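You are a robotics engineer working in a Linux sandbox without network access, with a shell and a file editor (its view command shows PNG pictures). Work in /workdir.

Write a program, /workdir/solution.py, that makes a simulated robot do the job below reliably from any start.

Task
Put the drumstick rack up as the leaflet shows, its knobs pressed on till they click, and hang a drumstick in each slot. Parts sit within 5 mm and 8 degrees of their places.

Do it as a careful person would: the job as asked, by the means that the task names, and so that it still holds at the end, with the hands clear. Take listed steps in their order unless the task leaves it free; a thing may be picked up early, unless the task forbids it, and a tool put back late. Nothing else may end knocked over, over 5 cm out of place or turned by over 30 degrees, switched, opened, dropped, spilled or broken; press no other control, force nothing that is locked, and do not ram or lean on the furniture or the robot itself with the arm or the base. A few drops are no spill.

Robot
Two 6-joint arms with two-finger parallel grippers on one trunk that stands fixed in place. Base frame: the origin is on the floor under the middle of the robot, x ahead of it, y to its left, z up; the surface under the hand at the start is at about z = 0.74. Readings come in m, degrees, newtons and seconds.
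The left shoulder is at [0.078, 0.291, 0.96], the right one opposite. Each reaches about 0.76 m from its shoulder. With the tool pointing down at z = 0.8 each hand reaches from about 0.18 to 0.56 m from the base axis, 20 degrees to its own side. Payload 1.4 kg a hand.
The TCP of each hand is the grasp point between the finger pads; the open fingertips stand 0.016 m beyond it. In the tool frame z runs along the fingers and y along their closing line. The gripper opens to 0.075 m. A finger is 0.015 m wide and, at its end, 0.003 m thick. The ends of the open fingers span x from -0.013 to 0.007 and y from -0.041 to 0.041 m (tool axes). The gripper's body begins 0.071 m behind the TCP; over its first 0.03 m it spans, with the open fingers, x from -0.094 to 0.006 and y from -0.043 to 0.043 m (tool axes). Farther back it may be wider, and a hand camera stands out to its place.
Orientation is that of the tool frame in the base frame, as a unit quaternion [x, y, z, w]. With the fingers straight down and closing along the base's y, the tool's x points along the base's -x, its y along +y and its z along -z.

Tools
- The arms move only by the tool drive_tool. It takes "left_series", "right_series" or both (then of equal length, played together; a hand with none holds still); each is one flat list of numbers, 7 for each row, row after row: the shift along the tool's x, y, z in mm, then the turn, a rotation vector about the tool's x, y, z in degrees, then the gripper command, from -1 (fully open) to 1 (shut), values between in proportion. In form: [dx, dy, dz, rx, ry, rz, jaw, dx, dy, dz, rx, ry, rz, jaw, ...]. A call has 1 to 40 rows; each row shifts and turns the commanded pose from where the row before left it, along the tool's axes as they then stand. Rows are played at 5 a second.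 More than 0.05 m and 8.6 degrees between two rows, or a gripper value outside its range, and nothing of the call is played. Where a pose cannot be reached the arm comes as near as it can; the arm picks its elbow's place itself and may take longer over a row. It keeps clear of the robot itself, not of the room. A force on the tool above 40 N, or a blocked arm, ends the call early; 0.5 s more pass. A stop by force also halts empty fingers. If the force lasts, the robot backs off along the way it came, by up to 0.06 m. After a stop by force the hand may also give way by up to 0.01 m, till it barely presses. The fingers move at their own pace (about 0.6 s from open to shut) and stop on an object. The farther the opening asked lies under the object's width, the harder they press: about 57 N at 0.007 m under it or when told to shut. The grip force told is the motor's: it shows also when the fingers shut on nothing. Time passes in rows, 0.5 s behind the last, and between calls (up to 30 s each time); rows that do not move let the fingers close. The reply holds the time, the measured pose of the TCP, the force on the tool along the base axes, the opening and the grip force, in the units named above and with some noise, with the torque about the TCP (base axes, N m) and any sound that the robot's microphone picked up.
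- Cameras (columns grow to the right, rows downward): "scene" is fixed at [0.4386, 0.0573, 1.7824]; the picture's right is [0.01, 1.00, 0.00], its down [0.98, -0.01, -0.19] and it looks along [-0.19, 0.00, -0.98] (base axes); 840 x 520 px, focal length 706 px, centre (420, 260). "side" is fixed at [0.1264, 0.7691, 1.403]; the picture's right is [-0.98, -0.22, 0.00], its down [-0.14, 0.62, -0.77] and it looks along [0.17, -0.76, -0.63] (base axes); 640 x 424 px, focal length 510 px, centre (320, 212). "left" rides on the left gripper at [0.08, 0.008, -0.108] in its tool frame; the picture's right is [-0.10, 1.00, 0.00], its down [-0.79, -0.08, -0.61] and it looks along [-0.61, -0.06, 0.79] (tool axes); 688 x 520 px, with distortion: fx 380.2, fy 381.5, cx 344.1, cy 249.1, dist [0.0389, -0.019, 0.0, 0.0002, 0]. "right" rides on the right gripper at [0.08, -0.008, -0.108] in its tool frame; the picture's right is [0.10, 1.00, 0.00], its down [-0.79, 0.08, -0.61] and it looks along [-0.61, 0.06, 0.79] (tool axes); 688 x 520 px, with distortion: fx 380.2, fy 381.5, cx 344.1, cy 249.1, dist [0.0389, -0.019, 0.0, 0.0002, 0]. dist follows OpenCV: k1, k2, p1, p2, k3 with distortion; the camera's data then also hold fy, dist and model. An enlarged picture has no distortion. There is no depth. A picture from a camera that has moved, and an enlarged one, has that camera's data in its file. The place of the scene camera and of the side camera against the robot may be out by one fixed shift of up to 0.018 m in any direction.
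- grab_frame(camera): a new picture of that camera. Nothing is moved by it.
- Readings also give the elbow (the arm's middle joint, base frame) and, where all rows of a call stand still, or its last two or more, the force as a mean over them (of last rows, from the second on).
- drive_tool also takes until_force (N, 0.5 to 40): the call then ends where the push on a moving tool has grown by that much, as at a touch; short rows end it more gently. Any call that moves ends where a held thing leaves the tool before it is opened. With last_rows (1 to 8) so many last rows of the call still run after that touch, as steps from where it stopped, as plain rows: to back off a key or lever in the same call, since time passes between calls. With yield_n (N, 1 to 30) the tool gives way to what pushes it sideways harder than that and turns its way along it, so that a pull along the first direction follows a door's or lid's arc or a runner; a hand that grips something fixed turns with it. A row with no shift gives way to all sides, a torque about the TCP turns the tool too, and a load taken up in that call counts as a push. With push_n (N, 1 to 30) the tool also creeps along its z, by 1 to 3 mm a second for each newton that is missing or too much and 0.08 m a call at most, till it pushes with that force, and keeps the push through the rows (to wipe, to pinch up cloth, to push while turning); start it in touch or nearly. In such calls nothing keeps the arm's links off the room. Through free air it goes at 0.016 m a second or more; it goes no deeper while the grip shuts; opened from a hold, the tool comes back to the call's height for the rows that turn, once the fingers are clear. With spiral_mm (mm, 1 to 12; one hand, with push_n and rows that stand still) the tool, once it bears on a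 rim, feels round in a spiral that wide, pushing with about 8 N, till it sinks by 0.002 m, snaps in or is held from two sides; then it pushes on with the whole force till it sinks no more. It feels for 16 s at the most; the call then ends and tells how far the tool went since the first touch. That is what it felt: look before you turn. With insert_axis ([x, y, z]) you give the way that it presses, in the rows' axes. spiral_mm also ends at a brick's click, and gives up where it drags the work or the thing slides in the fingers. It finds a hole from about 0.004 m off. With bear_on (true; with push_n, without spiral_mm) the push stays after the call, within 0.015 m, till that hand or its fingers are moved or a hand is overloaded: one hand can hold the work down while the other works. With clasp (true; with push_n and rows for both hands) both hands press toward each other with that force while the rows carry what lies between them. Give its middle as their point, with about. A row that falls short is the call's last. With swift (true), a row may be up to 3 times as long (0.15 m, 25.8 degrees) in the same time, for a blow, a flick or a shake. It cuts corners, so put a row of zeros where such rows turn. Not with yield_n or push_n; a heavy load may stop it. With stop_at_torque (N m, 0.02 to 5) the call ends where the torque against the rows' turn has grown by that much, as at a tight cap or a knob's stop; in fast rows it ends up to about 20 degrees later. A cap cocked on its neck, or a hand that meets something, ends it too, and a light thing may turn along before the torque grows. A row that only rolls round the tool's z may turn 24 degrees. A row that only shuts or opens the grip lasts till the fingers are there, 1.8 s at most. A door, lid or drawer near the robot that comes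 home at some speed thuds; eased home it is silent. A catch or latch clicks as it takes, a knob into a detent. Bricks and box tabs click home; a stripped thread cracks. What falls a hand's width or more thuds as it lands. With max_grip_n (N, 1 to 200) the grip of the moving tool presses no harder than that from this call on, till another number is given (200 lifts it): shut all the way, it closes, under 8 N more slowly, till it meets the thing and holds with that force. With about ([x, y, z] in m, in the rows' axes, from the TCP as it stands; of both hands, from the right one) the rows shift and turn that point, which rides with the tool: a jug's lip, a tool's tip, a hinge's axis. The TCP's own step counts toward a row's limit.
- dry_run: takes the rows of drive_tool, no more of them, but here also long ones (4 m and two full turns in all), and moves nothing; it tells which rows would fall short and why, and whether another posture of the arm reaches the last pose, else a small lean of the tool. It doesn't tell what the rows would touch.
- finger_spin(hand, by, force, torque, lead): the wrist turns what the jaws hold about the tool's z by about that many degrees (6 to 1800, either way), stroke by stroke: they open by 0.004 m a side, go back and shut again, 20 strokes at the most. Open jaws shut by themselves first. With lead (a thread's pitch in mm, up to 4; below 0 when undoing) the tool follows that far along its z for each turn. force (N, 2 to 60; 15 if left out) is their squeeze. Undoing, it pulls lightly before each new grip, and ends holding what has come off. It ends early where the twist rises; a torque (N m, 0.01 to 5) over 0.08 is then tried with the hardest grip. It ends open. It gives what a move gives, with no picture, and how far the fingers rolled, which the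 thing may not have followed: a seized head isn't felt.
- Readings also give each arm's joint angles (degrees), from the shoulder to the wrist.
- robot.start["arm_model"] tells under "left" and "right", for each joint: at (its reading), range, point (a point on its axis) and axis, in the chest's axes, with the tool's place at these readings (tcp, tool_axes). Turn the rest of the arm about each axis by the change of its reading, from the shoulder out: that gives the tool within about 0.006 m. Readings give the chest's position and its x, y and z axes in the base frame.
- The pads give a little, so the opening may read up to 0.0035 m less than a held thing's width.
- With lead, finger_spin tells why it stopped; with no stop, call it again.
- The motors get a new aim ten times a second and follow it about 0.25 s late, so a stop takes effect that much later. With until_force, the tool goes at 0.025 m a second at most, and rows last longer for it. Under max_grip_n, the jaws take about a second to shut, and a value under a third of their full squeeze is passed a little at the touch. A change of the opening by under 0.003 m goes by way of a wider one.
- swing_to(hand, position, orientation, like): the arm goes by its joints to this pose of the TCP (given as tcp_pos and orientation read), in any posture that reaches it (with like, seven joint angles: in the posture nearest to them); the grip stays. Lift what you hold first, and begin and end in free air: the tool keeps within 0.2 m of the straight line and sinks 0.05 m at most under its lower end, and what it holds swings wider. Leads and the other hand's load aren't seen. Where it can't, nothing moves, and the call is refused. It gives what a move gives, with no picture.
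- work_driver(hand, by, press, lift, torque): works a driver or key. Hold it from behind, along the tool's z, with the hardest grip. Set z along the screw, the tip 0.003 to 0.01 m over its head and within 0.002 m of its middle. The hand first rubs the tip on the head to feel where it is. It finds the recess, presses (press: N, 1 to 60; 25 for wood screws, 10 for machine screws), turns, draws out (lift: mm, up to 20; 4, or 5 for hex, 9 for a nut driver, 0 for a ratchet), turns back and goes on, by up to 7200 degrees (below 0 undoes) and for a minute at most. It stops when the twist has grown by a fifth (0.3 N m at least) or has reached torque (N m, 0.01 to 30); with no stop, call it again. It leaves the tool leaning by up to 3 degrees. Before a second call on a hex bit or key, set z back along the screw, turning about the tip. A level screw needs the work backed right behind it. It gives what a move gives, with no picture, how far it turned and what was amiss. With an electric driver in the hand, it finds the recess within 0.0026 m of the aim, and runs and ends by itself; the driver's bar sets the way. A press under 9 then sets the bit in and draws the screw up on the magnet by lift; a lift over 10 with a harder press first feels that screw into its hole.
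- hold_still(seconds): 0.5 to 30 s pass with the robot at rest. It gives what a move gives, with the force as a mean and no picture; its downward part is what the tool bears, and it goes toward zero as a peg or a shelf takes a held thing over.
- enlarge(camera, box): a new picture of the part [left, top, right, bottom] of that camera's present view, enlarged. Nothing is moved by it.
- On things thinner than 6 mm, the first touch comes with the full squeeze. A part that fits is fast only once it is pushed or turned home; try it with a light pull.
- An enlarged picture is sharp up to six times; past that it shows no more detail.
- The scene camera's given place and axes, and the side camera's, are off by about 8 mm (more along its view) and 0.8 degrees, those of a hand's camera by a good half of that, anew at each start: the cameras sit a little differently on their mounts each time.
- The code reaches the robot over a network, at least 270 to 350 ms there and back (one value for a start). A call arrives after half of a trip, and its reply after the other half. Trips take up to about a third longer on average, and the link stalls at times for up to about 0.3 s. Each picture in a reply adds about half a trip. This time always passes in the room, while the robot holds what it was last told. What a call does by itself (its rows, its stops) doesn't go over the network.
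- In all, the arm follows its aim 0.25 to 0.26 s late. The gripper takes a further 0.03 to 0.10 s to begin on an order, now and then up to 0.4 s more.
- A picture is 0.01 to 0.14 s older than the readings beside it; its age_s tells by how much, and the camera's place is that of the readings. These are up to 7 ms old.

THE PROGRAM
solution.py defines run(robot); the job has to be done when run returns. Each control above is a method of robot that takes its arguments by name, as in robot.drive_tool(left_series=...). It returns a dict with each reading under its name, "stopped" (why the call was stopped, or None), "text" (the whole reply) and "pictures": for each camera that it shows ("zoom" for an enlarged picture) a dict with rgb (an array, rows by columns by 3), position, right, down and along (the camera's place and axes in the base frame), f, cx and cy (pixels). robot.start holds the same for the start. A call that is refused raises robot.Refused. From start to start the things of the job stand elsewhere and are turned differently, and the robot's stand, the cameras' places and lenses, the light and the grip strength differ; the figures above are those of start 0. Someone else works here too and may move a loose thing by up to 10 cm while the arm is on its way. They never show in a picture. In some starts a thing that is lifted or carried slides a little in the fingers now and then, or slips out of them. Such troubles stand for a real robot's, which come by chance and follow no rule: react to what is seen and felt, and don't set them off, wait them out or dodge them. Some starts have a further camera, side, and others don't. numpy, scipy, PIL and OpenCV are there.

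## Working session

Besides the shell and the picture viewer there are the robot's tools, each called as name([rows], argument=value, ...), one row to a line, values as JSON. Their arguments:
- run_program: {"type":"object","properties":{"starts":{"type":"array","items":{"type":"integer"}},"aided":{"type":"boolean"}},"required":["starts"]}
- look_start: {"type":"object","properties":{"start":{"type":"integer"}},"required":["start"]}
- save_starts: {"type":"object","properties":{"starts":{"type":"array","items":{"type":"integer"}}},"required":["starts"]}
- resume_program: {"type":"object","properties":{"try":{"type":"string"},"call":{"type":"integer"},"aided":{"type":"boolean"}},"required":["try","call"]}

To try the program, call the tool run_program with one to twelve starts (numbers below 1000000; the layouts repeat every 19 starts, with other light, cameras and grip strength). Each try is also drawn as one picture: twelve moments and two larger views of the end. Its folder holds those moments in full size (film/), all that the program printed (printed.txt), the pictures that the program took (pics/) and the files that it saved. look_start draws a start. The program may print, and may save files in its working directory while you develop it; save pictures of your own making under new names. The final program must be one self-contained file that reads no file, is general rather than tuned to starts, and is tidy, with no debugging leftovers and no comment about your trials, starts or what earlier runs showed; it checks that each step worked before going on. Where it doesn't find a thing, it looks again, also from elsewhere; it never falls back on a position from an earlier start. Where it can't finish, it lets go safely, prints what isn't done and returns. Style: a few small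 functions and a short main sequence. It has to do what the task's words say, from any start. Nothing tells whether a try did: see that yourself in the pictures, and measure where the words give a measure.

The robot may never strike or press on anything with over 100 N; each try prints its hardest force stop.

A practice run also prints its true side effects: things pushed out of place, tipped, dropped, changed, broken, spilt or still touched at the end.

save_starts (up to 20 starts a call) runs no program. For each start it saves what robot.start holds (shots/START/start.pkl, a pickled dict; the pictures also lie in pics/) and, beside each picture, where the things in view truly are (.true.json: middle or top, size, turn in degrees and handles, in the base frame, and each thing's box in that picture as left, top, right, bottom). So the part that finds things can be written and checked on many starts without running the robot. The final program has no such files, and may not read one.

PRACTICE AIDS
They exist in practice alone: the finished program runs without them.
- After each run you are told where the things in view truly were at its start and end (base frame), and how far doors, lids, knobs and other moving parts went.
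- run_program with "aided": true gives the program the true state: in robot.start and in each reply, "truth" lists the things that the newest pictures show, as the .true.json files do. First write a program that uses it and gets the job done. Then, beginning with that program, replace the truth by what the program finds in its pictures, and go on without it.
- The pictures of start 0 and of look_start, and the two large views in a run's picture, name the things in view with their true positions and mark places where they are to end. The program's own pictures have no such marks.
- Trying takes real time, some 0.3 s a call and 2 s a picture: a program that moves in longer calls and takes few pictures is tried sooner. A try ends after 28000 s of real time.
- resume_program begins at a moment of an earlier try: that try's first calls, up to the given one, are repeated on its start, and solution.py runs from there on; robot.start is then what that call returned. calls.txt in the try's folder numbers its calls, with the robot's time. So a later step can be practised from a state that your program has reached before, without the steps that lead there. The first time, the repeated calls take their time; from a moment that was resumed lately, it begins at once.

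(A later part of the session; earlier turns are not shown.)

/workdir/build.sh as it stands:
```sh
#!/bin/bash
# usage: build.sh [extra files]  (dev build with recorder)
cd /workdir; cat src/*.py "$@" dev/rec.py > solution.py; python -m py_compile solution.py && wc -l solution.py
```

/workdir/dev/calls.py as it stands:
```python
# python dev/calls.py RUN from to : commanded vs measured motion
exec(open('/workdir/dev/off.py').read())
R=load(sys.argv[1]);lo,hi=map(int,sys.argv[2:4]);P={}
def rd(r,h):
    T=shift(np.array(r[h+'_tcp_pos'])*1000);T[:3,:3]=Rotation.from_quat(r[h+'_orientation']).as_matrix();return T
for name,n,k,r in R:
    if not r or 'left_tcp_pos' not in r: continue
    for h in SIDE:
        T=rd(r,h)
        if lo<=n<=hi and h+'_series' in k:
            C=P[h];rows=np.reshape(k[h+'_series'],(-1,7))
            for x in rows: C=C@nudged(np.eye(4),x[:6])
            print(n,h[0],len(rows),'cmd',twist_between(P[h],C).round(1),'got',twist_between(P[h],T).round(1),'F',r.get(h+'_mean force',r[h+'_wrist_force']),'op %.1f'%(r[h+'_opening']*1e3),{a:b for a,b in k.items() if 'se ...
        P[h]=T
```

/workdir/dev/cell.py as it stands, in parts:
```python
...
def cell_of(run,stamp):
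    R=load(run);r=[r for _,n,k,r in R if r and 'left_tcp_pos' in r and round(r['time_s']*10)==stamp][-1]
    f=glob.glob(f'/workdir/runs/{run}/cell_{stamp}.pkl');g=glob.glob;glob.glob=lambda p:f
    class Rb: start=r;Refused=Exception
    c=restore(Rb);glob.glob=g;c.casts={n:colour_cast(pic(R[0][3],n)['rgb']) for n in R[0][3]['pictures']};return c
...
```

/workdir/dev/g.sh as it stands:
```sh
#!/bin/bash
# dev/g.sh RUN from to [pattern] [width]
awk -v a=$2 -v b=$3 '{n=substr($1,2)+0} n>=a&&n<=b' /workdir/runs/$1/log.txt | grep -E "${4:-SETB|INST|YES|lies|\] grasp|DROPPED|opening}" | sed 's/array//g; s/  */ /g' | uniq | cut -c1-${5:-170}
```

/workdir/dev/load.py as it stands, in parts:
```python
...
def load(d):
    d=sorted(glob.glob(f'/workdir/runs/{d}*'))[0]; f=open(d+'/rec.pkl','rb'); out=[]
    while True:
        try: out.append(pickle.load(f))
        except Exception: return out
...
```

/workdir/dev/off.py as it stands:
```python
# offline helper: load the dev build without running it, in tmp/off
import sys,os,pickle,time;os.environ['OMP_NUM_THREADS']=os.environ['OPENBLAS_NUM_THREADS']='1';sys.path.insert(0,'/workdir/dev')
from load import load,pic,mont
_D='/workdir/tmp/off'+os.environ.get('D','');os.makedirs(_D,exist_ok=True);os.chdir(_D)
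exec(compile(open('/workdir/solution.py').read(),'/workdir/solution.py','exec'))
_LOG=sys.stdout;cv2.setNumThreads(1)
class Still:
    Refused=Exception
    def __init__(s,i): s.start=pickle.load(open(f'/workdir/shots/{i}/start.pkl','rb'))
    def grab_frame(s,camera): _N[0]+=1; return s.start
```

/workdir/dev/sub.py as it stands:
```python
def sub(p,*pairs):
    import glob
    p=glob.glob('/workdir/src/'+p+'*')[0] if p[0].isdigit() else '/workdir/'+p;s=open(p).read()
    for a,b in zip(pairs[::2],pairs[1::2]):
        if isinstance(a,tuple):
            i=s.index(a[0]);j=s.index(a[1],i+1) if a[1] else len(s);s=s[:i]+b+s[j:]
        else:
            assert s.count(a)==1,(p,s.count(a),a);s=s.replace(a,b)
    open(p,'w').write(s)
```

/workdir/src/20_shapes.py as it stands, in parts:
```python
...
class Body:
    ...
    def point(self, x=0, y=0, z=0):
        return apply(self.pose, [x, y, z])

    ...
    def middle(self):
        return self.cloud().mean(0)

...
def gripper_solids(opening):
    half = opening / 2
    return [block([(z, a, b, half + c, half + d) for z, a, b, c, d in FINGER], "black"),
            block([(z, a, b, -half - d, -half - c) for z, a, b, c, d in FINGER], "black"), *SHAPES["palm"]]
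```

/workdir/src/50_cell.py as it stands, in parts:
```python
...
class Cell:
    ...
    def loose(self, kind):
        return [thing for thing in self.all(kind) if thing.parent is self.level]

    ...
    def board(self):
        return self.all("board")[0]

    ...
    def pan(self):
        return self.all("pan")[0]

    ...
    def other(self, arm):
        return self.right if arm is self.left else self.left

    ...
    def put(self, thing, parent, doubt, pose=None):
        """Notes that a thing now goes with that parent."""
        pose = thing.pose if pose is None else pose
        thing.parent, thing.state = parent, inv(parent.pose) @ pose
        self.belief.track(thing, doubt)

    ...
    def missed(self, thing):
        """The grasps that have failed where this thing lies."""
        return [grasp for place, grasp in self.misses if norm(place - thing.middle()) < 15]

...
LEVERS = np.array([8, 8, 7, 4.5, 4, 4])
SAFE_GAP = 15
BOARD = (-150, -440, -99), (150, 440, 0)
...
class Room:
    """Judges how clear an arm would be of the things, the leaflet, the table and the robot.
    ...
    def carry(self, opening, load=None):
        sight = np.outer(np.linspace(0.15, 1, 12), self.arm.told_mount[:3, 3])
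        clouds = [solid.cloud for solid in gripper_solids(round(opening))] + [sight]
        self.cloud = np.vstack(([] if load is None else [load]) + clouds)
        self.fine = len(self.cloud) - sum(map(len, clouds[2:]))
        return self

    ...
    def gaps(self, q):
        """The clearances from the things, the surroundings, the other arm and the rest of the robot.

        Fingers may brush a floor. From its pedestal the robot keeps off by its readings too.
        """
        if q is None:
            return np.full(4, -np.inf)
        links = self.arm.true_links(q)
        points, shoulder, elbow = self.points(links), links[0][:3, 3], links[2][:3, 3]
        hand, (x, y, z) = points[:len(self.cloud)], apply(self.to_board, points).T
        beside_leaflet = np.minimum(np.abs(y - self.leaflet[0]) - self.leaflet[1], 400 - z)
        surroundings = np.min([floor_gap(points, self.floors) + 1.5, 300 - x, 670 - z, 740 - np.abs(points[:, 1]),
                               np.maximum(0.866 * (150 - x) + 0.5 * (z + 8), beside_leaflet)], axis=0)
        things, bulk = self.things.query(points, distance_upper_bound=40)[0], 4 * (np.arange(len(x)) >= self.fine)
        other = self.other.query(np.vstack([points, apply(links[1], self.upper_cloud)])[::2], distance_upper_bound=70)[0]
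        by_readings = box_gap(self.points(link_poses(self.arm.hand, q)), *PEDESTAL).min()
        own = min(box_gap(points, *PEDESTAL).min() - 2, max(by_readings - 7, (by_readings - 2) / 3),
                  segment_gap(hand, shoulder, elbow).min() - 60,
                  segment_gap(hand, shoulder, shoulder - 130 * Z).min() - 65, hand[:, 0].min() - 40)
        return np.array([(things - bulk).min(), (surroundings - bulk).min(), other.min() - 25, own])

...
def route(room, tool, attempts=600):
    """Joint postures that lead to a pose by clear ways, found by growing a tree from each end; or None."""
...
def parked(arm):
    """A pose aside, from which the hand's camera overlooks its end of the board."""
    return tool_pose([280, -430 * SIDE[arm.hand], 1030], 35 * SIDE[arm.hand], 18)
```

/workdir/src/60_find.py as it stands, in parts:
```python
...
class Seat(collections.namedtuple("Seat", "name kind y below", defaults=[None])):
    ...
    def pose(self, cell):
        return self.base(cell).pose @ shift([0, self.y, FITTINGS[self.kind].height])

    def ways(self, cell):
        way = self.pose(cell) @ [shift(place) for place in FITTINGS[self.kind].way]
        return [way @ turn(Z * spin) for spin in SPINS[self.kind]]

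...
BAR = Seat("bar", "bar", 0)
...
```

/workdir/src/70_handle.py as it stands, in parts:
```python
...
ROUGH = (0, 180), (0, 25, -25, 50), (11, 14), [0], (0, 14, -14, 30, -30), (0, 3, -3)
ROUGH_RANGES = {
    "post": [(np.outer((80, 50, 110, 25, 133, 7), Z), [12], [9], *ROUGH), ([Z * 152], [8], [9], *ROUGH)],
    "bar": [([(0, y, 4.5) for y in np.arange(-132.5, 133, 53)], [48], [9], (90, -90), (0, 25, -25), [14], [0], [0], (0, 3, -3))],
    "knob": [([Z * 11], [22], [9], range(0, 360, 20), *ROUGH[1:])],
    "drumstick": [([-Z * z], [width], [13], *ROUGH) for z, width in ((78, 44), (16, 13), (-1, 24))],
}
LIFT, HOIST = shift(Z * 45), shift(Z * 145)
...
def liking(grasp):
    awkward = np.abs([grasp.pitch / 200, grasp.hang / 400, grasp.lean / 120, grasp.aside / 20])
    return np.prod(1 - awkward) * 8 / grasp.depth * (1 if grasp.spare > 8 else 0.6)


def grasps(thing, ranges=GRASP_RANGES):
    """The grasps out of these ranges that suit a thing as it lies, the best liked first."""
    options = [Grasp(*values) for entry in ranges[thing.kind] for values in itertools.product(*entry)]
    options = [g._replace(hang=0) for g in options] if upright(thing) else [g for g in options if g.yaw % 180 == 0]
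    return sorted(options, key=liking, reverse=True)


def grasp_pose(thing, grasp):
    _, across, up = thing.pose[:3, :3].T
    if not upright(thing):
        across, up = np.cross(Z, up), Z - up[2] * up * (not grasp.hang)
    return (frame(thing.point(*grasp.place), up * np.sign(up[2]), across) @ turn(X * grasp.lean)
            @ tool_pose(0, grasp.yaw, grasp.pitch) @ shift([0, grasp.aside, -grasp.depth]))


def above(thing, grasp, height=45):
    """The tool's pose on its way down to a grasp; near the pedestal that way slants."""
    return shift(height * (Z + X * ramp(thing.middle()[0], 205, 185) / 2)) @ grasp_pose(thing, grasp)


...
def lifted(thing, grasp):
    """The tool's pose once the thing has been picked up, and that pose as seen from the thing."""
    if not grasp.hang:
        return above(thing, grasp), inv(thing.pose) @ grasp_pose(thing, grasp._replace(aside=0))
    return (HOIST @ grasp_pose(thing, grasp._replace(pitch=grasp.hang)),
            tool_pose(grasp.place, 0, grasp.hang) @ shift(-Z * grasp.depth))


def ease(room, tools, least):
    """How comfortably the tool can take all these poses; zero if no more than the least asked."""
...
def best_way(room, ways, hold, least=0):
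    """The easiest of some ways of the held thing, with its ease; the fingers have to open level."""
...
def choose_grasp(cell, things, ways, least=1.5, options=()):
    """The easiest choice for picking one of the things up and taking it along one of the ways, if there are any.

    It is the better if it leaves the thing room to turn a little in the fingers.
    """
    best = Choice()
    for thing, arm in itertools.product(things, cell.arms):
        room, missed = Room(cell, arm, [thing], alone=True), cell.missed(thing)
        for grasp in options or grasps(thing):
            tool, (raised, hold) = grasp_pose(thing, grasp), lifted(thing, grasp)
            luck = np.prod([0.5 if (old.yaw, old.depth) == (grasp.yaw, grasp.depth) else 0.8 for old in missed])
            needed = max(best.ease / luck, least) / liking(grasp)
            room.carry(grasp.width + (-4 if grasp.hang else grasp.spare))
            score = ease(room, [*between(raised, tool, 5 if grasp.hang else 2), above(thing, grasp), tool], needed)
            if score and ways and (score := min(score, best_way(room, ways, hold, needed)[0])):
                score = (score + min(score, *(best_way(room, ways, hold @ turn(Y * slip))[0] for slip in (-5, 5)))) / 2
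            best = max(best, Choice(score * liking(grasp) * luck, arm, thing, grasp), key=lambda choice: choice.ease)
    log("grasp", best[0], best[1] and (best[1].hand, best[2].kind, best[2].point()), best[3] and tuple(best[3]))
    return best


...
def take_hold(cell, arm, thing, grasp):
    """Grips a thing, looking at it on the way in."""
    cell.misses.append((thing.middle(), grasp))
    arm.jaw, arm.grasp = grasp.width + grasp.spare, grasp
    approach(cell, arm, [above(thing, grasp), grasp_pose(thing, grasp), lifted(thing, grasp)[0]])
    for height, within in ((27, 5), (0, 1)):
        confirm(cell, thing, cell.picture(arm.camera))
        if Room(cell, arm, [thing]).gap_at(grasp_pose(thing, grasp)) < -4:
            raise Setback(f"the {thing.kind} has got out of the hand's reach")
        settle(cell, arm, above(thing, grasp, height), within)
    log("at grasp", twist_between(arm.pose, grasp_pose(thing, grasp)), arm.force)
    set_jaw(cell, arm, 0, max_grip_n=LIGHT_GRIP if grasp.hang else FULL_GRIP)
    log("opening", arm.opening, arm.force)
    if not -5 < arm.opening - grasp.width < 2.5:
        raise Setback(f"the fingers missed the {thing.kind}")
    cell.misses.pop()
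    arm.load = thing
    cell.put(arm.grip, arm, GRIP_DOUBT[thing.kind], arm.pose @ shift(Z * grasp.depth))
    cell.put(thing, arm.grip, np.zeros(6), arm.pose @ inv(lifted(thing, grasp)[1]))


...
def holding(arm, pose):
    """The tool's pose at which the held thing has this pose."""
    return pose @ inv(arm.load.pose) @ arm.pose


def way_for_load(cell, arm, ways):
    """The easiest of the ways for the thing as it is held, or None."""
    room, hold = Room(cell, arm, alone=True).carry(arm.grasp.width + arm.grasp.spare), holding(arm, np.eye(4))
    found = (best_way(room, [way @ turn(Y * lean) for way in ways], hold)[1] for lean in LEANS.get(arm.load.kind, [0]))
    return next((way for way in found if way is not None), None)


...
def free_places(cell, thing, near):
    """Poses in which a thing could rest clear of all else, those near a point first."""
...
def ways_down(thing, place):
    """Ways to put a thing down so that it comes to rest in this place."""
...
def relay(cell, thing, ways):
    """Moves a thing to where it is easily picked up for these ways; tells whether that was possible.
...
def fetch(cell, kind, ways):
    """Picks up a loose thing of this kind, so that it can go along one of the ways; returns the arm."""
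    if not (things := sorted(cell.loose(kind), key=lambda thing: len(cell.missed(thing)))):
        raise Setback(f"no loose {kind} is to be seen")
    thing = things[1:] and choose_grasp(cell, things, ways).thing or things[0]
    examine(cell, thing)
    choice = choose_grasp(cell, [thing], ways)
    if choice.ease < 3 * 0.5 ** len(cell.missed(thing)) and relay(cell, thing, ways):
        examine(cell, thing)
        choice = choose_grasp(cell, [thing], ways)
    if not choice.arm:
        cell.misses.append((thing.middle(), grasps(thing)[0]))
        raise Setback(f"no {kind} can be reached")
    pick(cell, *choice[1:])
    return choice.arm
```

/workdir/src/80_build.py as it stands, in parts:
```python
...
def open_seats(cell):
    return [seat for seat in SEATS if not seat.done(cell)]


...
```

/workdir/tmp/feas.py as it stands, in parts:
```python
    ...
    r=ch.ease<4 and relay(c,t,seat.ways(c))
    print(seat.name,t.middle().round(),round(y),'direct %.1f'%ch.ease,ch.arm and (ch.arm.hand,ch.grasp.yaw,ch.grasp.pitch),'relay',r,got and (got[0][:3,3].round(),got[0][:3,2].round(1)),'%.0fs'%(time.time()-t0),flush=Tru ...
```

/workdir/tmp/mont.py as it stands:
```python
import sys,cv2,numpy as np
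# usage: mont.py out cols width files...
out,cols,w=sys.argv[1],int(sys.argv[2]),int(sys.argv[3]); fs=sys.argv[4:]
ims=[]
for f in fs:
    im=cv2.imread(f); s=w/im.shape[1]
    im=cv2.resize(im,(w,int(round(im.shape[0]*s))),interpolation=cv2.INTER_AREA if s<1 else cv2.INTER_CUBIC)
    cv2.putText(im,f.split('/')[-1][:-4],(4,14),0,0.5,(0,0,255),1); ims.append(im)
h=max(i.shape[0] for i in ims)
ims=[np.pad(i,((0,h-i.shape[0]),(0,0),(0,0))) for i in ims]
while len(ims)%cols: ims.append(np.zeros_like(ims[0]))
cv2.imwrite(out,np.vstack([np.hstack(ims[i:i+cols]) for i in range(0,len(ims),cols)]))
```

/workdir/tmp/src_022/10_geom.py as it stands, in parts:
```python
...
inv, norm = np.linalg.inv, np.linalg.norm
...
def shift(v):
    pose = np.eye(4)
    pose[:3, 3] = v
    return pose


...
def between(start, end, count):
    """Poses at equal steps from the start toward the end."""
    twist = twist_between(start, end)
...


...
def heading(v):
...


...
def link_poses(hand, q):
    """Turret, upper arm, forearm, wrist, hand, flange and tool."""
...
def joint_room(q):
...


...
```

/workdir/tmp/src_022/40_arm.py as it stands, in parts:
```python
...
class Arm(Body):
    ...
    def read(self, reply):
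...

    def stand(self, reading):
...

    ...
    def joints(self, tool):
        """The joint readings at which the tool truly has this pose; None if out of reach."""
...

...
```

View /workdir/tmp/a.png

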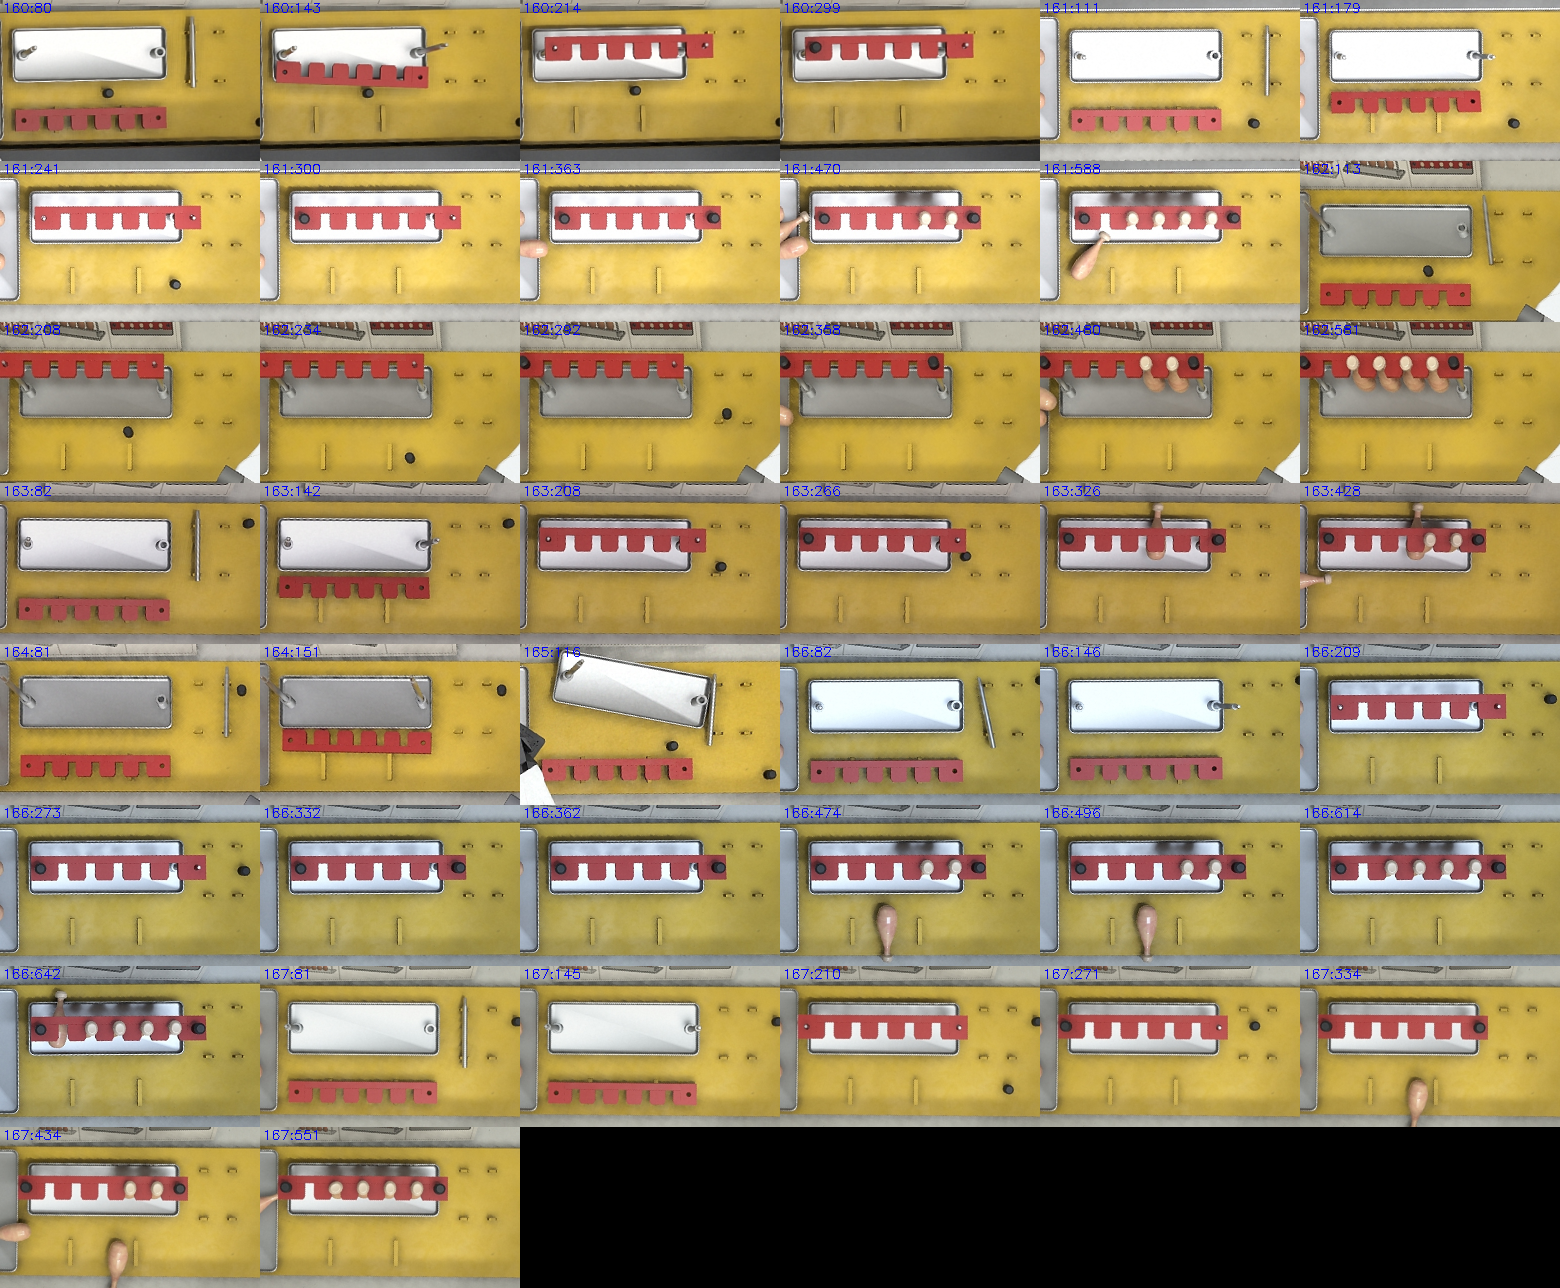

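```bash
cd /workdir && dev/g.sh 023_start164 151 175 'SETB|lies|\] grasp|err' 170 | sed 's/drum\[[^]]*\] *//g' | head -14; dev/g.sh 023_start160 270 302 'SETB|lies|\] grasp [1-9]|DROP|arch|reply' 170 | tail -8;  dev/g.sh 023_start165 130 160 'SETB|lies|\] grasp [1-9]|err|at grasp' 170 | sed 's/drum\[[^]]*\] *//g'| head -12; dev/g.sh 023_start161 588 640 'SETB|lies|\] grasp [1-9]|open' 170 | head -12; dev/g.sh 023_start162 358 470 'SETB|lies|\] grasp [1-9]|open|INST' 170 | head -14; grep -h SAVED runs/023_start16[36]/log.txt | tr '\n' ' ' | sed 's/SAVED call [0-9]*//g'
```

```text
[151 396s] SETBACK the bar slipped out of the fingers
[155 404s] err post[-0.8, -0.9, 2.4] yaw 1.0 tilt 0 (est 0) post[-0.2, -1.2, 2.3] yaw -44.0 tilt 0 (est 0) knob[-0.1, -1.6, 2.0] drum[-1.4, -0.0, 3.
[157 409s] err pan[-0.6, -1.0, 2.5] post[-0.7, -0.8, 2.5] yaw 1.0 tilt 0 (est 0) post[-0.6, -1.1, 2.4] yaw -44.0 tilt 0 (est 0) drum[-1.4, -0.4, 3.4
[159 416s] err pan[-0.5, -0.9, 2.5] post[-0.7, -0.8, 2.5] yaw 1.0 tilt 0 (est 0) post[-0.6, -1.0, 2.4] yaw -44.0 tilt 0 (est 0) knob[-0.1, -1.6, 2.0] drum[-1.2, -0.4, 3.0
[162 433s] err pan[-0.3, -0.8, 2.5] bar[-0.3, -0.9, 4.1] post[-0.4, -0.9, 2.4] yaw -44.0 tilt 0 (est 0) post[-0.5, -0.7, 2.5] yaw 1.0 tilt 0 (est 0) 
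[164 439s] err pan[-0.3, -0.7, 2.7] bar[0.1, -0.5, 2.9] post[-0.5, -0.7, 2.7] yaw 1.0 tilt 0 (est 0)
[165 439s] lies bar [(0.84, 0, -14)] [ 0.17 0. -0.04]
[165 439s] err pan[-0.2, -0.6, 2.7] bar[0.2, -0.5, 2.9] post[-0.5, -0.7, 2.7] yaw 1.0 tilt 0 (est 0)
[165 439s] grasp 0 None None
[165 439s] grasp 4.463902376326645 ('left', 'bar', ([332.15, 68.55, 756.36])) ((-11, 26.5, 4.5), 35, 13, 180, 0, 13.5, 0, 0, 0)
[165 439s] grasp 2.942164027994373 ('left', 'bar', ([332.15, 68.55, 756.36])) ((0, np.float64(132.5), 4.5), 48, 9, 90, 0, 14, 0, 0, -3)
[165 439s] SETBACK no bar can be reached
[168 455s] err bar[0.3, -0.4, 3.1] post[-0.2, -1.1, 2.6] yaw -44.0 tilt 0 (est 0) post[-0.9, -1.0, 2.7] yaw 1.0 tilt 0 (est 0) knob[0.1, -1.4, 2.2] 
[170 460s] err pan[-0.3, -0.7, 2.7] bar[0.1, -0.5, 3.1] post[-0.4, -0.8, 2.6] yaw -44.0 tilt 0 (est 0) post[-0.6, -0.7, 2.7] yaw 1.0 tilt 0 (est 0) 
[275 832s] reply drive_tool {'heard': 'snap'}
[286 863s] lies knob [(0.74, 0, 88), (0.74, 0, -5), (0.5, 180, -89), (0.45, 90, -61), (0.44, 90, -78)] [ 0.24 -0.25 0.24]
[286 863s] grasp 7.153199923872018 ('right', 'knob', ([285.94, 12.32, 753.98])) (([ 0., 0., 11.]), 22, 14, 135, -24, 9, 0, 0, 0)
[296 910s] arch [([284., 14., 815.]), ([300., -32., 909.]), ([366., -77., 963.])]
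[297 914s] DROPPED knob [303.03 -33.91 898.45] [ 0.01 -0. 1. ]
[298 917s] reply drive_tool {'heard': 'thud, thud'}
[299 918s] SETBACK the knob slipped out of the fingers
[131 379s] err bar[-2.6, -1.3, 0.6]
[133 385s] err bar[-2.5, -1.3, 0.5] 
[134 385s] lies post [(1.86, 83, -2), (1.51, 97, 178), (1.56, 97, 178)] [-0.02 0.02 0.07]
[134 385s] lies post [(1.86, 83, -2), (1.52, 97, 178), (1.56, 97, 178)] [-0.03 0.02 0.07]
[134 385s] err bar[-2.5, -1.3, 0.5] 
[134 385s] grasp 4.476756281298824 ('right', 'post', ([326.49, -91.58, 760.77])) (([ 0., 0., 90.]), 12, 16, 0, -11, 8.5, 0, 0, 0)
[141 409s] SETBACK something is in the hand's way
[145 424s] err bar[-2.3, -1.5, 0.6] post[-3.3, 0.0, 0.4] yaw -93.0 tilt 0 (est 0) 
[147 428s] err bar[-2.2, -1.6, 0.2] post[-3.4, 0.1, 0.5] yaw -93.0 tilt 0 (est 0) 
[149 436s] err bar[-2.3, -1.3, 0.7] post[-3.3, 0.1, 0.6] yaw -93.0 tilt 0 (est 0) 
[152 452s] err bar[-2.3, -1.4, 0.7]
[154 458s] err 
[588 1569s] SETBACK the drumstick slipped out of the fingers
[602 1614s] lies drumstick [(0.66, 88, -33)] [-0.02 1.18 1.21]
[602 1614s] grasp 7.644848484848485 ('right', 'drumstick', ([376.08, 115.36, 776.65])) (([ -0., -0., -78.]), 44, 13, 180, 0, 11, 0, 14, 3)
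[602 1614s] SETBACK no drumstick can be reached
[615 1668s] lies drumstick [(0.68, 92, -34)] [ 0.3 -0.7 -0.86]
[615 1668s] grasp 7.127272727272727 ('left', 'drumstick', ([374.56, 112.47, 778.67])) (([ -0., -0., -78.]), 44, 13, 0, 25, 11, 0, 0, 0)
[615 1668s] grasp 12.064576342343488 ('left', 'drumstick', ([431.63, 286.8 , 767.33])) (([0., 0., 1.]), 24, 9, 0, 0, 8, 15, 0, 0)
[621 1688s] opening 39.4 [-0.45 0.73 2.47]
[637 1727s] lies drumstick [(0.66, 97, -50)] [-0.24 -0.52 -0.49]
[637 1727s] grasp 11.719587537288483 ('left', 'drumstick', ([421.55, 290.52, 770.7 ])) (([0., 0., 1.]), 24, 9, 0, 6, 8, 15, 0, 0)
[358 1025s] SETBACK the drumstick slipped out of the fingers
[367 1053s] grasp 9.563042694869075 ('left', 'drumstick', ([465.15, 296.24, 773.23])) (([0., 0., 1.]), 24, 9, 0, 0, 8, 35, 0, 0)
[372 1069s] lies drumstick [(0.86, 95, -92)] [-0.49 -0.26 -0.19]
[372 1069s] grasp 9.454468007862312 ('left', 'drumstick', ([465.12, 295.91, 773.03])) (([0., 0., 1.]), 24, 9, 0, 0, 8, 35, 0, 0)
[378 1086s] opening 25.7 [-0.91 0.29 1.23]
[404 1141s] INSTALLED drumstick 1 from the right 0.6549711624075357 [-0.48 0.11 -0.43 0.82 0.28 0.59]
[405 1143s] grasp 10.462921857964004 ('left', 'drumstick', ([275.57, 296.2 , 772.36])) (([0., 0., 1.]), 24, 9, 0, 0, 8, 25, 0, 0)
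[410 1163s] lies drumstick [(0.88, 95, -87)] [ 0.52 -0.44 0.02]
[410 1163s] grasp 10.462994898878419 ('left', 'drumstick', ([275.48, 295.88, 772.14])) (([0., 0., 1.]), 24, 9, 0, 0, 8, 25, 0, 0)
[416 1182s] opening 25.7 [-0.24 0.11 0.19]
[440 1224s] INSTALLED drumstick 2 from the right 0.7725618570171431 [-0.74 -0.21 -0.1 -0.33 -1.37 0.39]
[441 1226s] grasp 3.3765523700550832 ('left', 'drumstick', ([387.9 , 311.46, 788.47])) (([0., 0., 1.]), 24, 9, 0, 0, 8, 15, 0, 0)
[446 1243s] lies drumstick [(0.74, 90, 70)] [-0.33 0.11 0.96]
[446 1243s] grasp 3.2519772315260718 ('left', 'drumstick', ([387.79, 311.39, 788.52])) (([0., 0., 1.]), 24, 9, 0, 0, 8, 15, 0, 0)
[24 62s]  [66 174s]  [91 254s]  [125 332s]  [151 414s]  [188 479s]  [217 578s]  [250 673s]  [275 756s]  [307 834s]  [335 922s]  [370 1004s]  [411 1082s]  [437 1155s]  [473 1221s]  [507 1289s]  [520 1340s]  [532 1384s]  [544 1423s]  [556 1462s]  [568 1503s]  [24 63s]  [67 170s]  [91 247s]  [128 326s]  [155 409s]  [192 479s]  [218 571s]  [256 669s]  [282 764s]  [319 866s]  [341 938s]  [379 1066s]  [417 1157s]  [450 1233s]  [483 1325s]  [505 1392s]  [546 1482s]  [584 1575s]  [623 1680s]  [651 1754s]  [664 1802s]  [677 1851s]  [690 1899s]  
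```

```bash
cd /workdir && grep -h "opening" runs/02[0-3]*/log.txt | awk '$3=="opening"{print int($4*2)/2}' | sort -n | uniq -c | tr '\n' ';' | sed 's/  */ /g'; echo; python dev/calls.py 023_start165 135 141 | cut -c1-220; dev/g.sh 023_start162 446 480 'SETB|at grasp|open|guide' 170; cat > tmp/r6.py <<'EOF'
exec(open('/workdir/dev/cell.py').read())
_LOG=open(os.devnull,'w')
def at(d,call):
    R=[r for r in load(d) if r[3] is not None];return cell_of(d,round(R[call][3]['time_s']*10))
if __name__=='__main__':
  c=at('023_start164',173);t=c.loose('bar')[0];s=BAR;print(t.pose,c.board.point(),c.pan.point())
  for a in c.arms:
    room=Room(c,a,[t],alone=True).carry(48)
    for g in grasps(t):
        if g.pitch==0 and g.depth>10 and g.width==35:
            q=a.joints(grasp_pose(t,g));print(a.hand,tuple(g),room.gaps(q),q is not None and joint_room(q),best_way(room,s.ways(c),lifted(t,g)[1])[0])
EOF
grep SAVED runs/023_start164/log.txt | tail -4; python tmp/r6.py; python tmp/mont.py tmp/a.png 3 600 runs/023_start165/v{131,136,138}.jpg runs/023_start164/v{162,164,165}.jpg
```

```text
 1 6.5; 5 7; 41 10.5; 75 11; 1 14; 16 20; 27 20.5; 1 21; 1 25; 65 25.5; 6 26; 3 34.5; 1 39; 2 42.5; 2 44; 9 47; 8 47.5;
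135 r 24 cmd [  89.6   59.4   -6.4  -28.5   15.5 -118.8] got [  90.    61.5   -5.   -27.9   15.8 -118.2] F [-2.9, -2.1, 0.5] op 27.6 {} 
137 r 7 cmd [ -1.7  -2.9 -19.6  -0.6   0.4  -0.4] got [ -2.5  -3.2 -19.8  -1.1   0.6  -0.6] F [1.71, 0.53, 0.55] op 27.6 {'until_force': 14} 
139 r 8 cmd [  0.9   0.1 -26.7   0.4  -0.2   0.1] got [  0.2   0.7 -19.6   0.9   0.2  -0.2] F [3.65, 0.68, 10.75] op 27.6 {'until_force': 14} 
140 r 4 cmd [ 0.4 -0.4 -7.1 -0.4 -0.5  0.3] got [-0.9  0.3 -1.8  0.2  0.   0.1] F [3.84, -2.47, 20.29] op 27.5 {'until_force': 14} 
141 r 4 cmd [ 1.3 -0.7 -5.3 -0.7 -0.5  0.2] got [-0.5 -0.2 -0.9 -0.1  0.2  0. ] F [1.52, -3.55, 25.15] op 27.4 {'until_force': 14} 
[452 1256s] SETBACK something is in the hand's way
[472 1316s] at grasp [-0.25 -0.47 0.41 -0.33 0.1 0.1 ] [-0.51 0.45 1.9 ]
[473 1319s] opening 25.7 [-1.35 0.42 1.54]
[480 1336s] SETBACK the drumstick slipped out of the fingers
[173 478s] SAVED call 173
[186 530s] SAVED call 186
[199 582s] SAVED call 199
[212 634s] SAVED call 212
[[ -1.    -0.02   0.   332.1 ]
 [  0.02  -1.    -0.    68.39]
 [  0.    -0.     1.   756.48]
 [  0.     0.     0.     1.  ]] [370.36  88.75 757.  ] [419.69  69.28 756.72]
left ((-11, 26.5, 4.5), 35, 13, 0, 0, 13.5, 0, 0, 0) [-inf -inf -inf -inf] False 1.2511351625146574
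left ((-11, 26.5, 4.5), 35, 13, 180, 0, 13.5, 0, 0, 0) [ 2.38  2.89   inf 69.49] 44.77144728903111 0
left ((-11, -26.5, 4.5), 35, 13, 0, 0, 13.5, 0, 0, 0) [-inf -inf -inf -inf] False 0
left ((-11, -26.5, 4.5), 35, 13, 180, 0, 13.5, 0, 0, 0) [ 2.33  2.92   inf 70.72] 49.263254843837444 0
right ((-11, 26.5, 4.5), 35, 13, 0, 0, 13.5, 0, 0, 0) [-inf -inf -inf -inf] False 0
right ((-11, 26.5, 4.5), 35, 13, 180, 0, 13.5, 0, 0, 0) [ 2.37  2.9    inf 77.86] 25.855785181230956 0
right ((-11, -26.5, 4.5), 35, 13, 0, 0, 13.5, 0, 0, 0) [-inf -inf -inf -inf] False 0
right ((-11, -26.5, 4.5), 35, 13, 180, 0, 13.5, 0, 0, 0) [ 2.32  2.93   inf 78.74] 10.67163339922687 0
```

View /workdir/tmp/a.png

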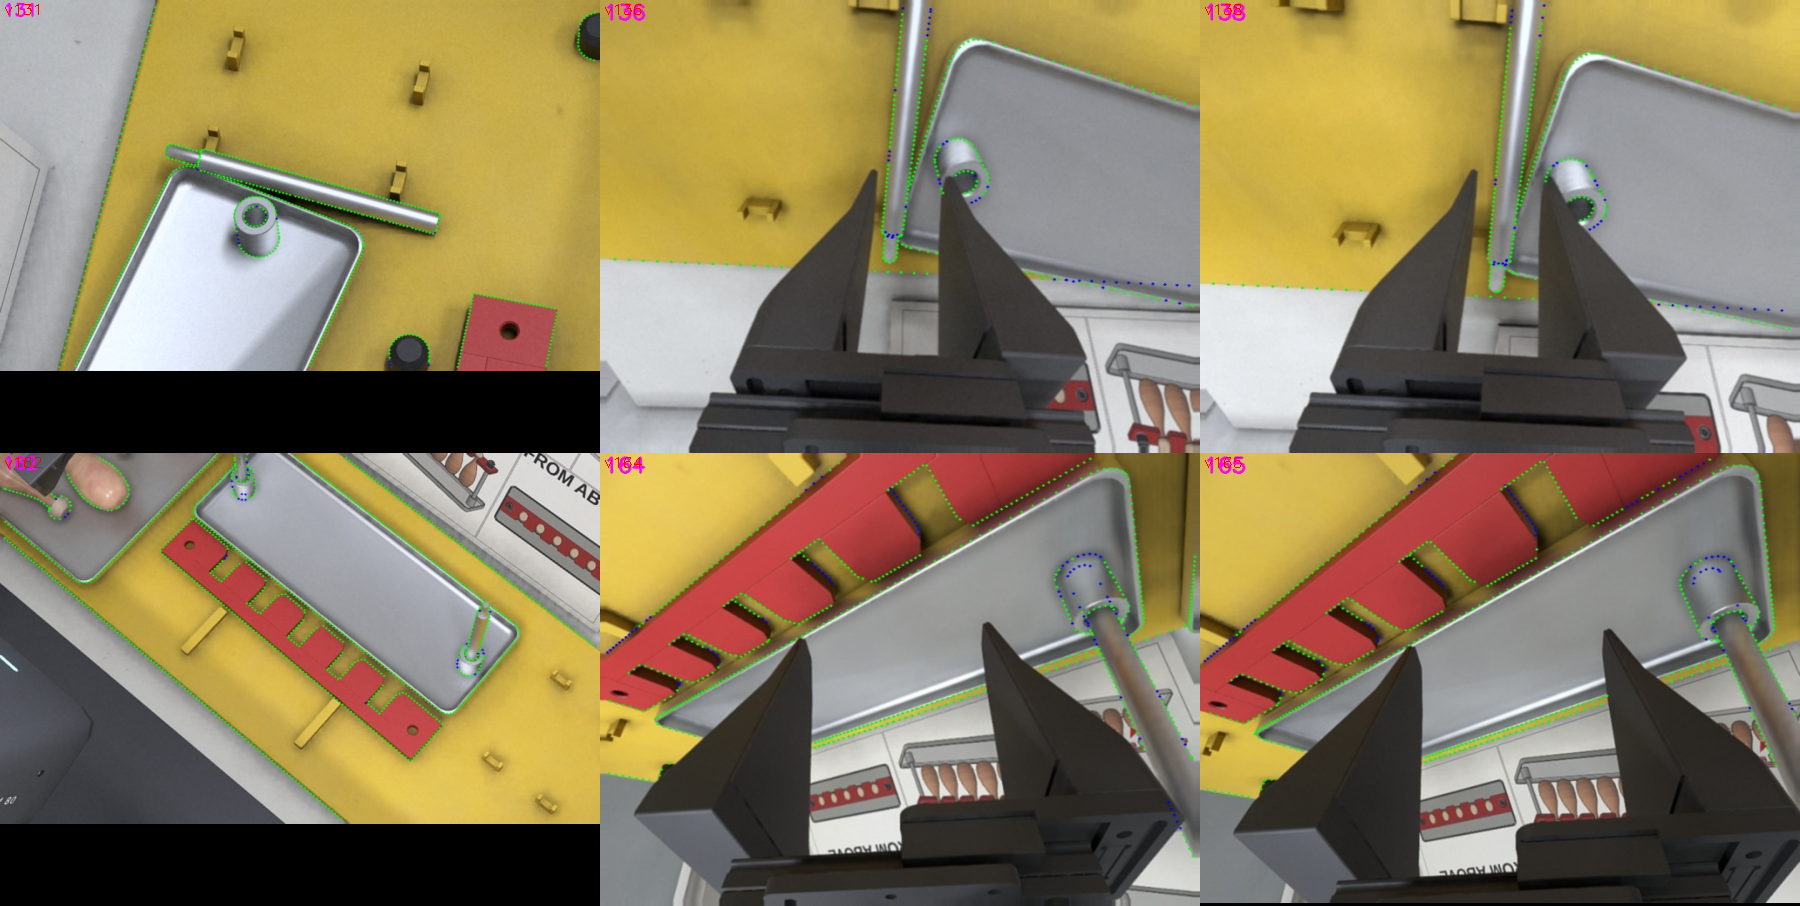

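```bash
cd /workdir && cat > tmp/e1.py <<'EOF'
exec(open('/workdir/dev/sub.py').read())
sub('50','''        things, bulk = self.things.query(points, distance_upper_bound=40)[0], 4 * (np.arange(len(x)) >= self.fine)
''','''        things = np.sqrt(np.maximum(self.things.query(points, distance_upper_bound=40)[0] ** 2 - CLOUD_GRAIN ** 2, 0))
''','''        return np.array([(things - bulk)''','''        bulk = 4 * (np.arange(len(points)) >= self.fine)
        return np.array([(things - bulk)''','SAFE_GAP = 15','SAFE_GAP, CLOUD_GRAIN = 15, 1.4')
sub('70','''for z, width in ((78, 44), (16, 13), (-1, 24))],''','''for z, width in ((78, 44), (16, 13), (-1, 24))]
    + [(np.outer((-82, -92, -100), Z), [44], [10], (0, 180), LOW_PITCHES, [12], [0], (0, 14, -14), [0])],''',
'ROUGH_RANGES = {','LOW_PITCHES = (51, 53, 55, 57)\nROUGH_RANGES = {',
'''    """The tool's pose on its way down to a grasp; near the pedestal that way slants."""
''','''    """The tool's pose on its way down to a grasp; that way slants if the hand is low or near the pedestal."""
    if grasp.pitch in LOW_PITCHES:
        return grasp_pose(thing, grasp) @ shift(-Z * height)
''',
'''            luck = np.prod([0.5 if (old.yaw, old.depth) == (grasp.yaw, grasp.depth) else 0.8 for old in missed])
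            needed = max(best.ease / luck, least) / liking(grasp)
            room.carry(grasp.width + (-4 if grasp.hang else grasp.spare))
            score = ease(room, [*between(raised, tool, 5 if grasp.hang else 2), above(thing, grasp), tool], needed)
''','''            luck = np.prod([chance_after(old, grasp) for old in missed])
            needed = max(best.ease / luck, least) / liking(grasp)
            if score := ease(room.carry(grasp.width + (-4 if grasp.hang else 4)), [tool], needed):
                room.carry(grasp.width + (-4 if grasp.hang else grasp.spare))
                score = min(score, ease(room, [*between(raised, tool, 5), above(thing, grasp), tool], needed))
''','''def grasps(thing, ranges''','''def chance_after(failed, grasp):
    alike = (failed.yaw, failed.depth) == (grasp.yaw, grasp.depth)
    return 0.9 - 0.25 * alike - 0.15 * (norm(np.subtract(failed.place, grasp.place)) < 15)


def grasps(thing, ranges''','choice.ease < 3 * 0.5 ** len(cell.missed(thing))','choice.ease < (3, 1)[len(cell.missed(thing)) % 2]',
'if not -5 < arm.opening - grasp.width < 2.5:','if not -max(5, grasp.width / 4) < arm.opening - grasp.width < 3:')
EOF
python tmp/e1.py; ./build.sh; cat > tmp/r7.py <<'EOF'
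__name__='x';exec(open('/workdir/tmp/r6.py').read())
def pick(c,a,t,g):
    print('  pick',a.hand,tuple(g));o=c.other(a);o.stand(parked(o))
    a.opening=g.width+g.spare;a.solids=gripper_solids(a.opening);print('  route in',bool(route(Room(c,a),above(t,g))))
    a.stand(link_poses(a.hand,a.joints(lifted(t,g)[0]))[-1]);a.load,a.grasp=t,g;a.opening=g.width;c.put(t,a,np.zeros(6),a.pose@inv(lifted(t,g)[1]))
def put_down(c,a,p):
    w=way_for_load(c,a,ways_down(a.load,p[0]));print('  to',p[0][:3,3],p[0][:3,2],round(heading(p[0][:3,0])),'route out',w is not None and bool(route(Room(c,a),holding(a,w)[0])))
for a in sys.argv[1:]:
    d,call=a.split('/');c=at('023_start'+d,int(call));seat=open_seats(c)[0];t0=time.time()
    t=min(c.loose(seat.kind),key=lambda t:norm(t.middle()-c.pan.point()));print(a,t.middle(),t.axis,'direct %.1f'%choose_grasp(c,[t],seat.ways(c)).ease)
    ch=choose_grasp(c,[t],[],.1,grasps(t,ROUGH_RANGES));print('  rough %.1f'%ch.ease,ch.arm and (ch.arm.hand,tuple(ch.grasp)))
    for k in range(2):
        r=relay(c,t,seat.ways(c));print('  ',r,'%.0fs'%(time.time()-t0),flush=True)
        if r: break
        c.misses.append((t.middle(),grasps(t)[0]))
    else: print([(*p[:2,3].round().tolist(),round(heading(p[:3,0]))) for p in free_places(c,t,c.pan.point())[:12]])
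EOF
grep SAVED runs/023_start16[15]/log.txt | sed 's/.*\[//; s/ .*//' | tr '\n' ' '; python tmp/r7.py 163/335 163/507 166/651 164/173 165/128
```

```text
2023 solution.py
24 67 92 120 160 188 223 250 284 309 344 372 413 451 479 516 552 597 610 24 64 89 100 129 150 171 191 163/335 [441.34  72.   780.68] [ 1.   -0.04 -0.03] direct 0.0
  rough 0.0 None
   False 14s
   False 20s
[(270.0, -229.0, 90), (295.0, -92.0, -90), (295.0, -32.0, -90), (420.0, -92.0, -90), (257.0, -64.0, 45), (374.0, -146.0, 180), (334.0, 163.0, -135), (295.0, -2.0, -90), (333.0, -214.0, 135), (316.0, -236.0, 0), (321.0, 71.0, 90), (295.0, -139.0, 90)]
163/507 [441.02  72.44 780.02] [ 1.   -0.04 -0.01] direct 0.0
  rough 0.0 None
   False 12s
   False 18s
[(459.0, 492.0, -135), (434.0, 386.0, 135), (424.0, 394.0, 180), (333.0, 386.0, 45), (409.0, 416.0, 135), (295.0, -2.0, -90), (270.0, -229.0, 90), (358.0, 492.0, -45), (341.0, -236.0, 0), (421.0, 370.0, 90), (384.0, 463.0, -135), (295.0, -122.0, -90)]
166/651 [430.94 126.73 781.27] [ 0.99 -0.11 -0.02] direct 0.0
  rough 2.4 ('right', (array([  -0.,   -0., -100.]), 44, 10, 0, 55, 12, 0, -14, 0))
  pick left (array([  -0.,   -0., -100.]), 44, 10, 0, 55, 12, 0, -14, 0)
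  route in True
  to [382.33 286.44 770.93] [ 0.71 -0.71 -0.07] 135 route out False
   True 29s
164/173 [329.51  68.44 760.99] [ 0. -0.  1.] direct 0.0
  rough 1.7 ('right', ((0, np.float64(132.5), 4.5), 48, 9, -90, 0, 14, 0, 0, 3))
   False 5s
   False 8s
[]Traceback (most recent call last):
  File "/workdir/tmp/r7.py", line 9, in <module>
    d,call=a.split('/');c=at('023_start'+d,int(call));seat=open_seats(c)[0];t0=time.time()
                          ~~^^^^^^^^^^^^^^^^^^^^^^^^^
  File "<string>", line 4, in at
KeyError: 'time_s'
```

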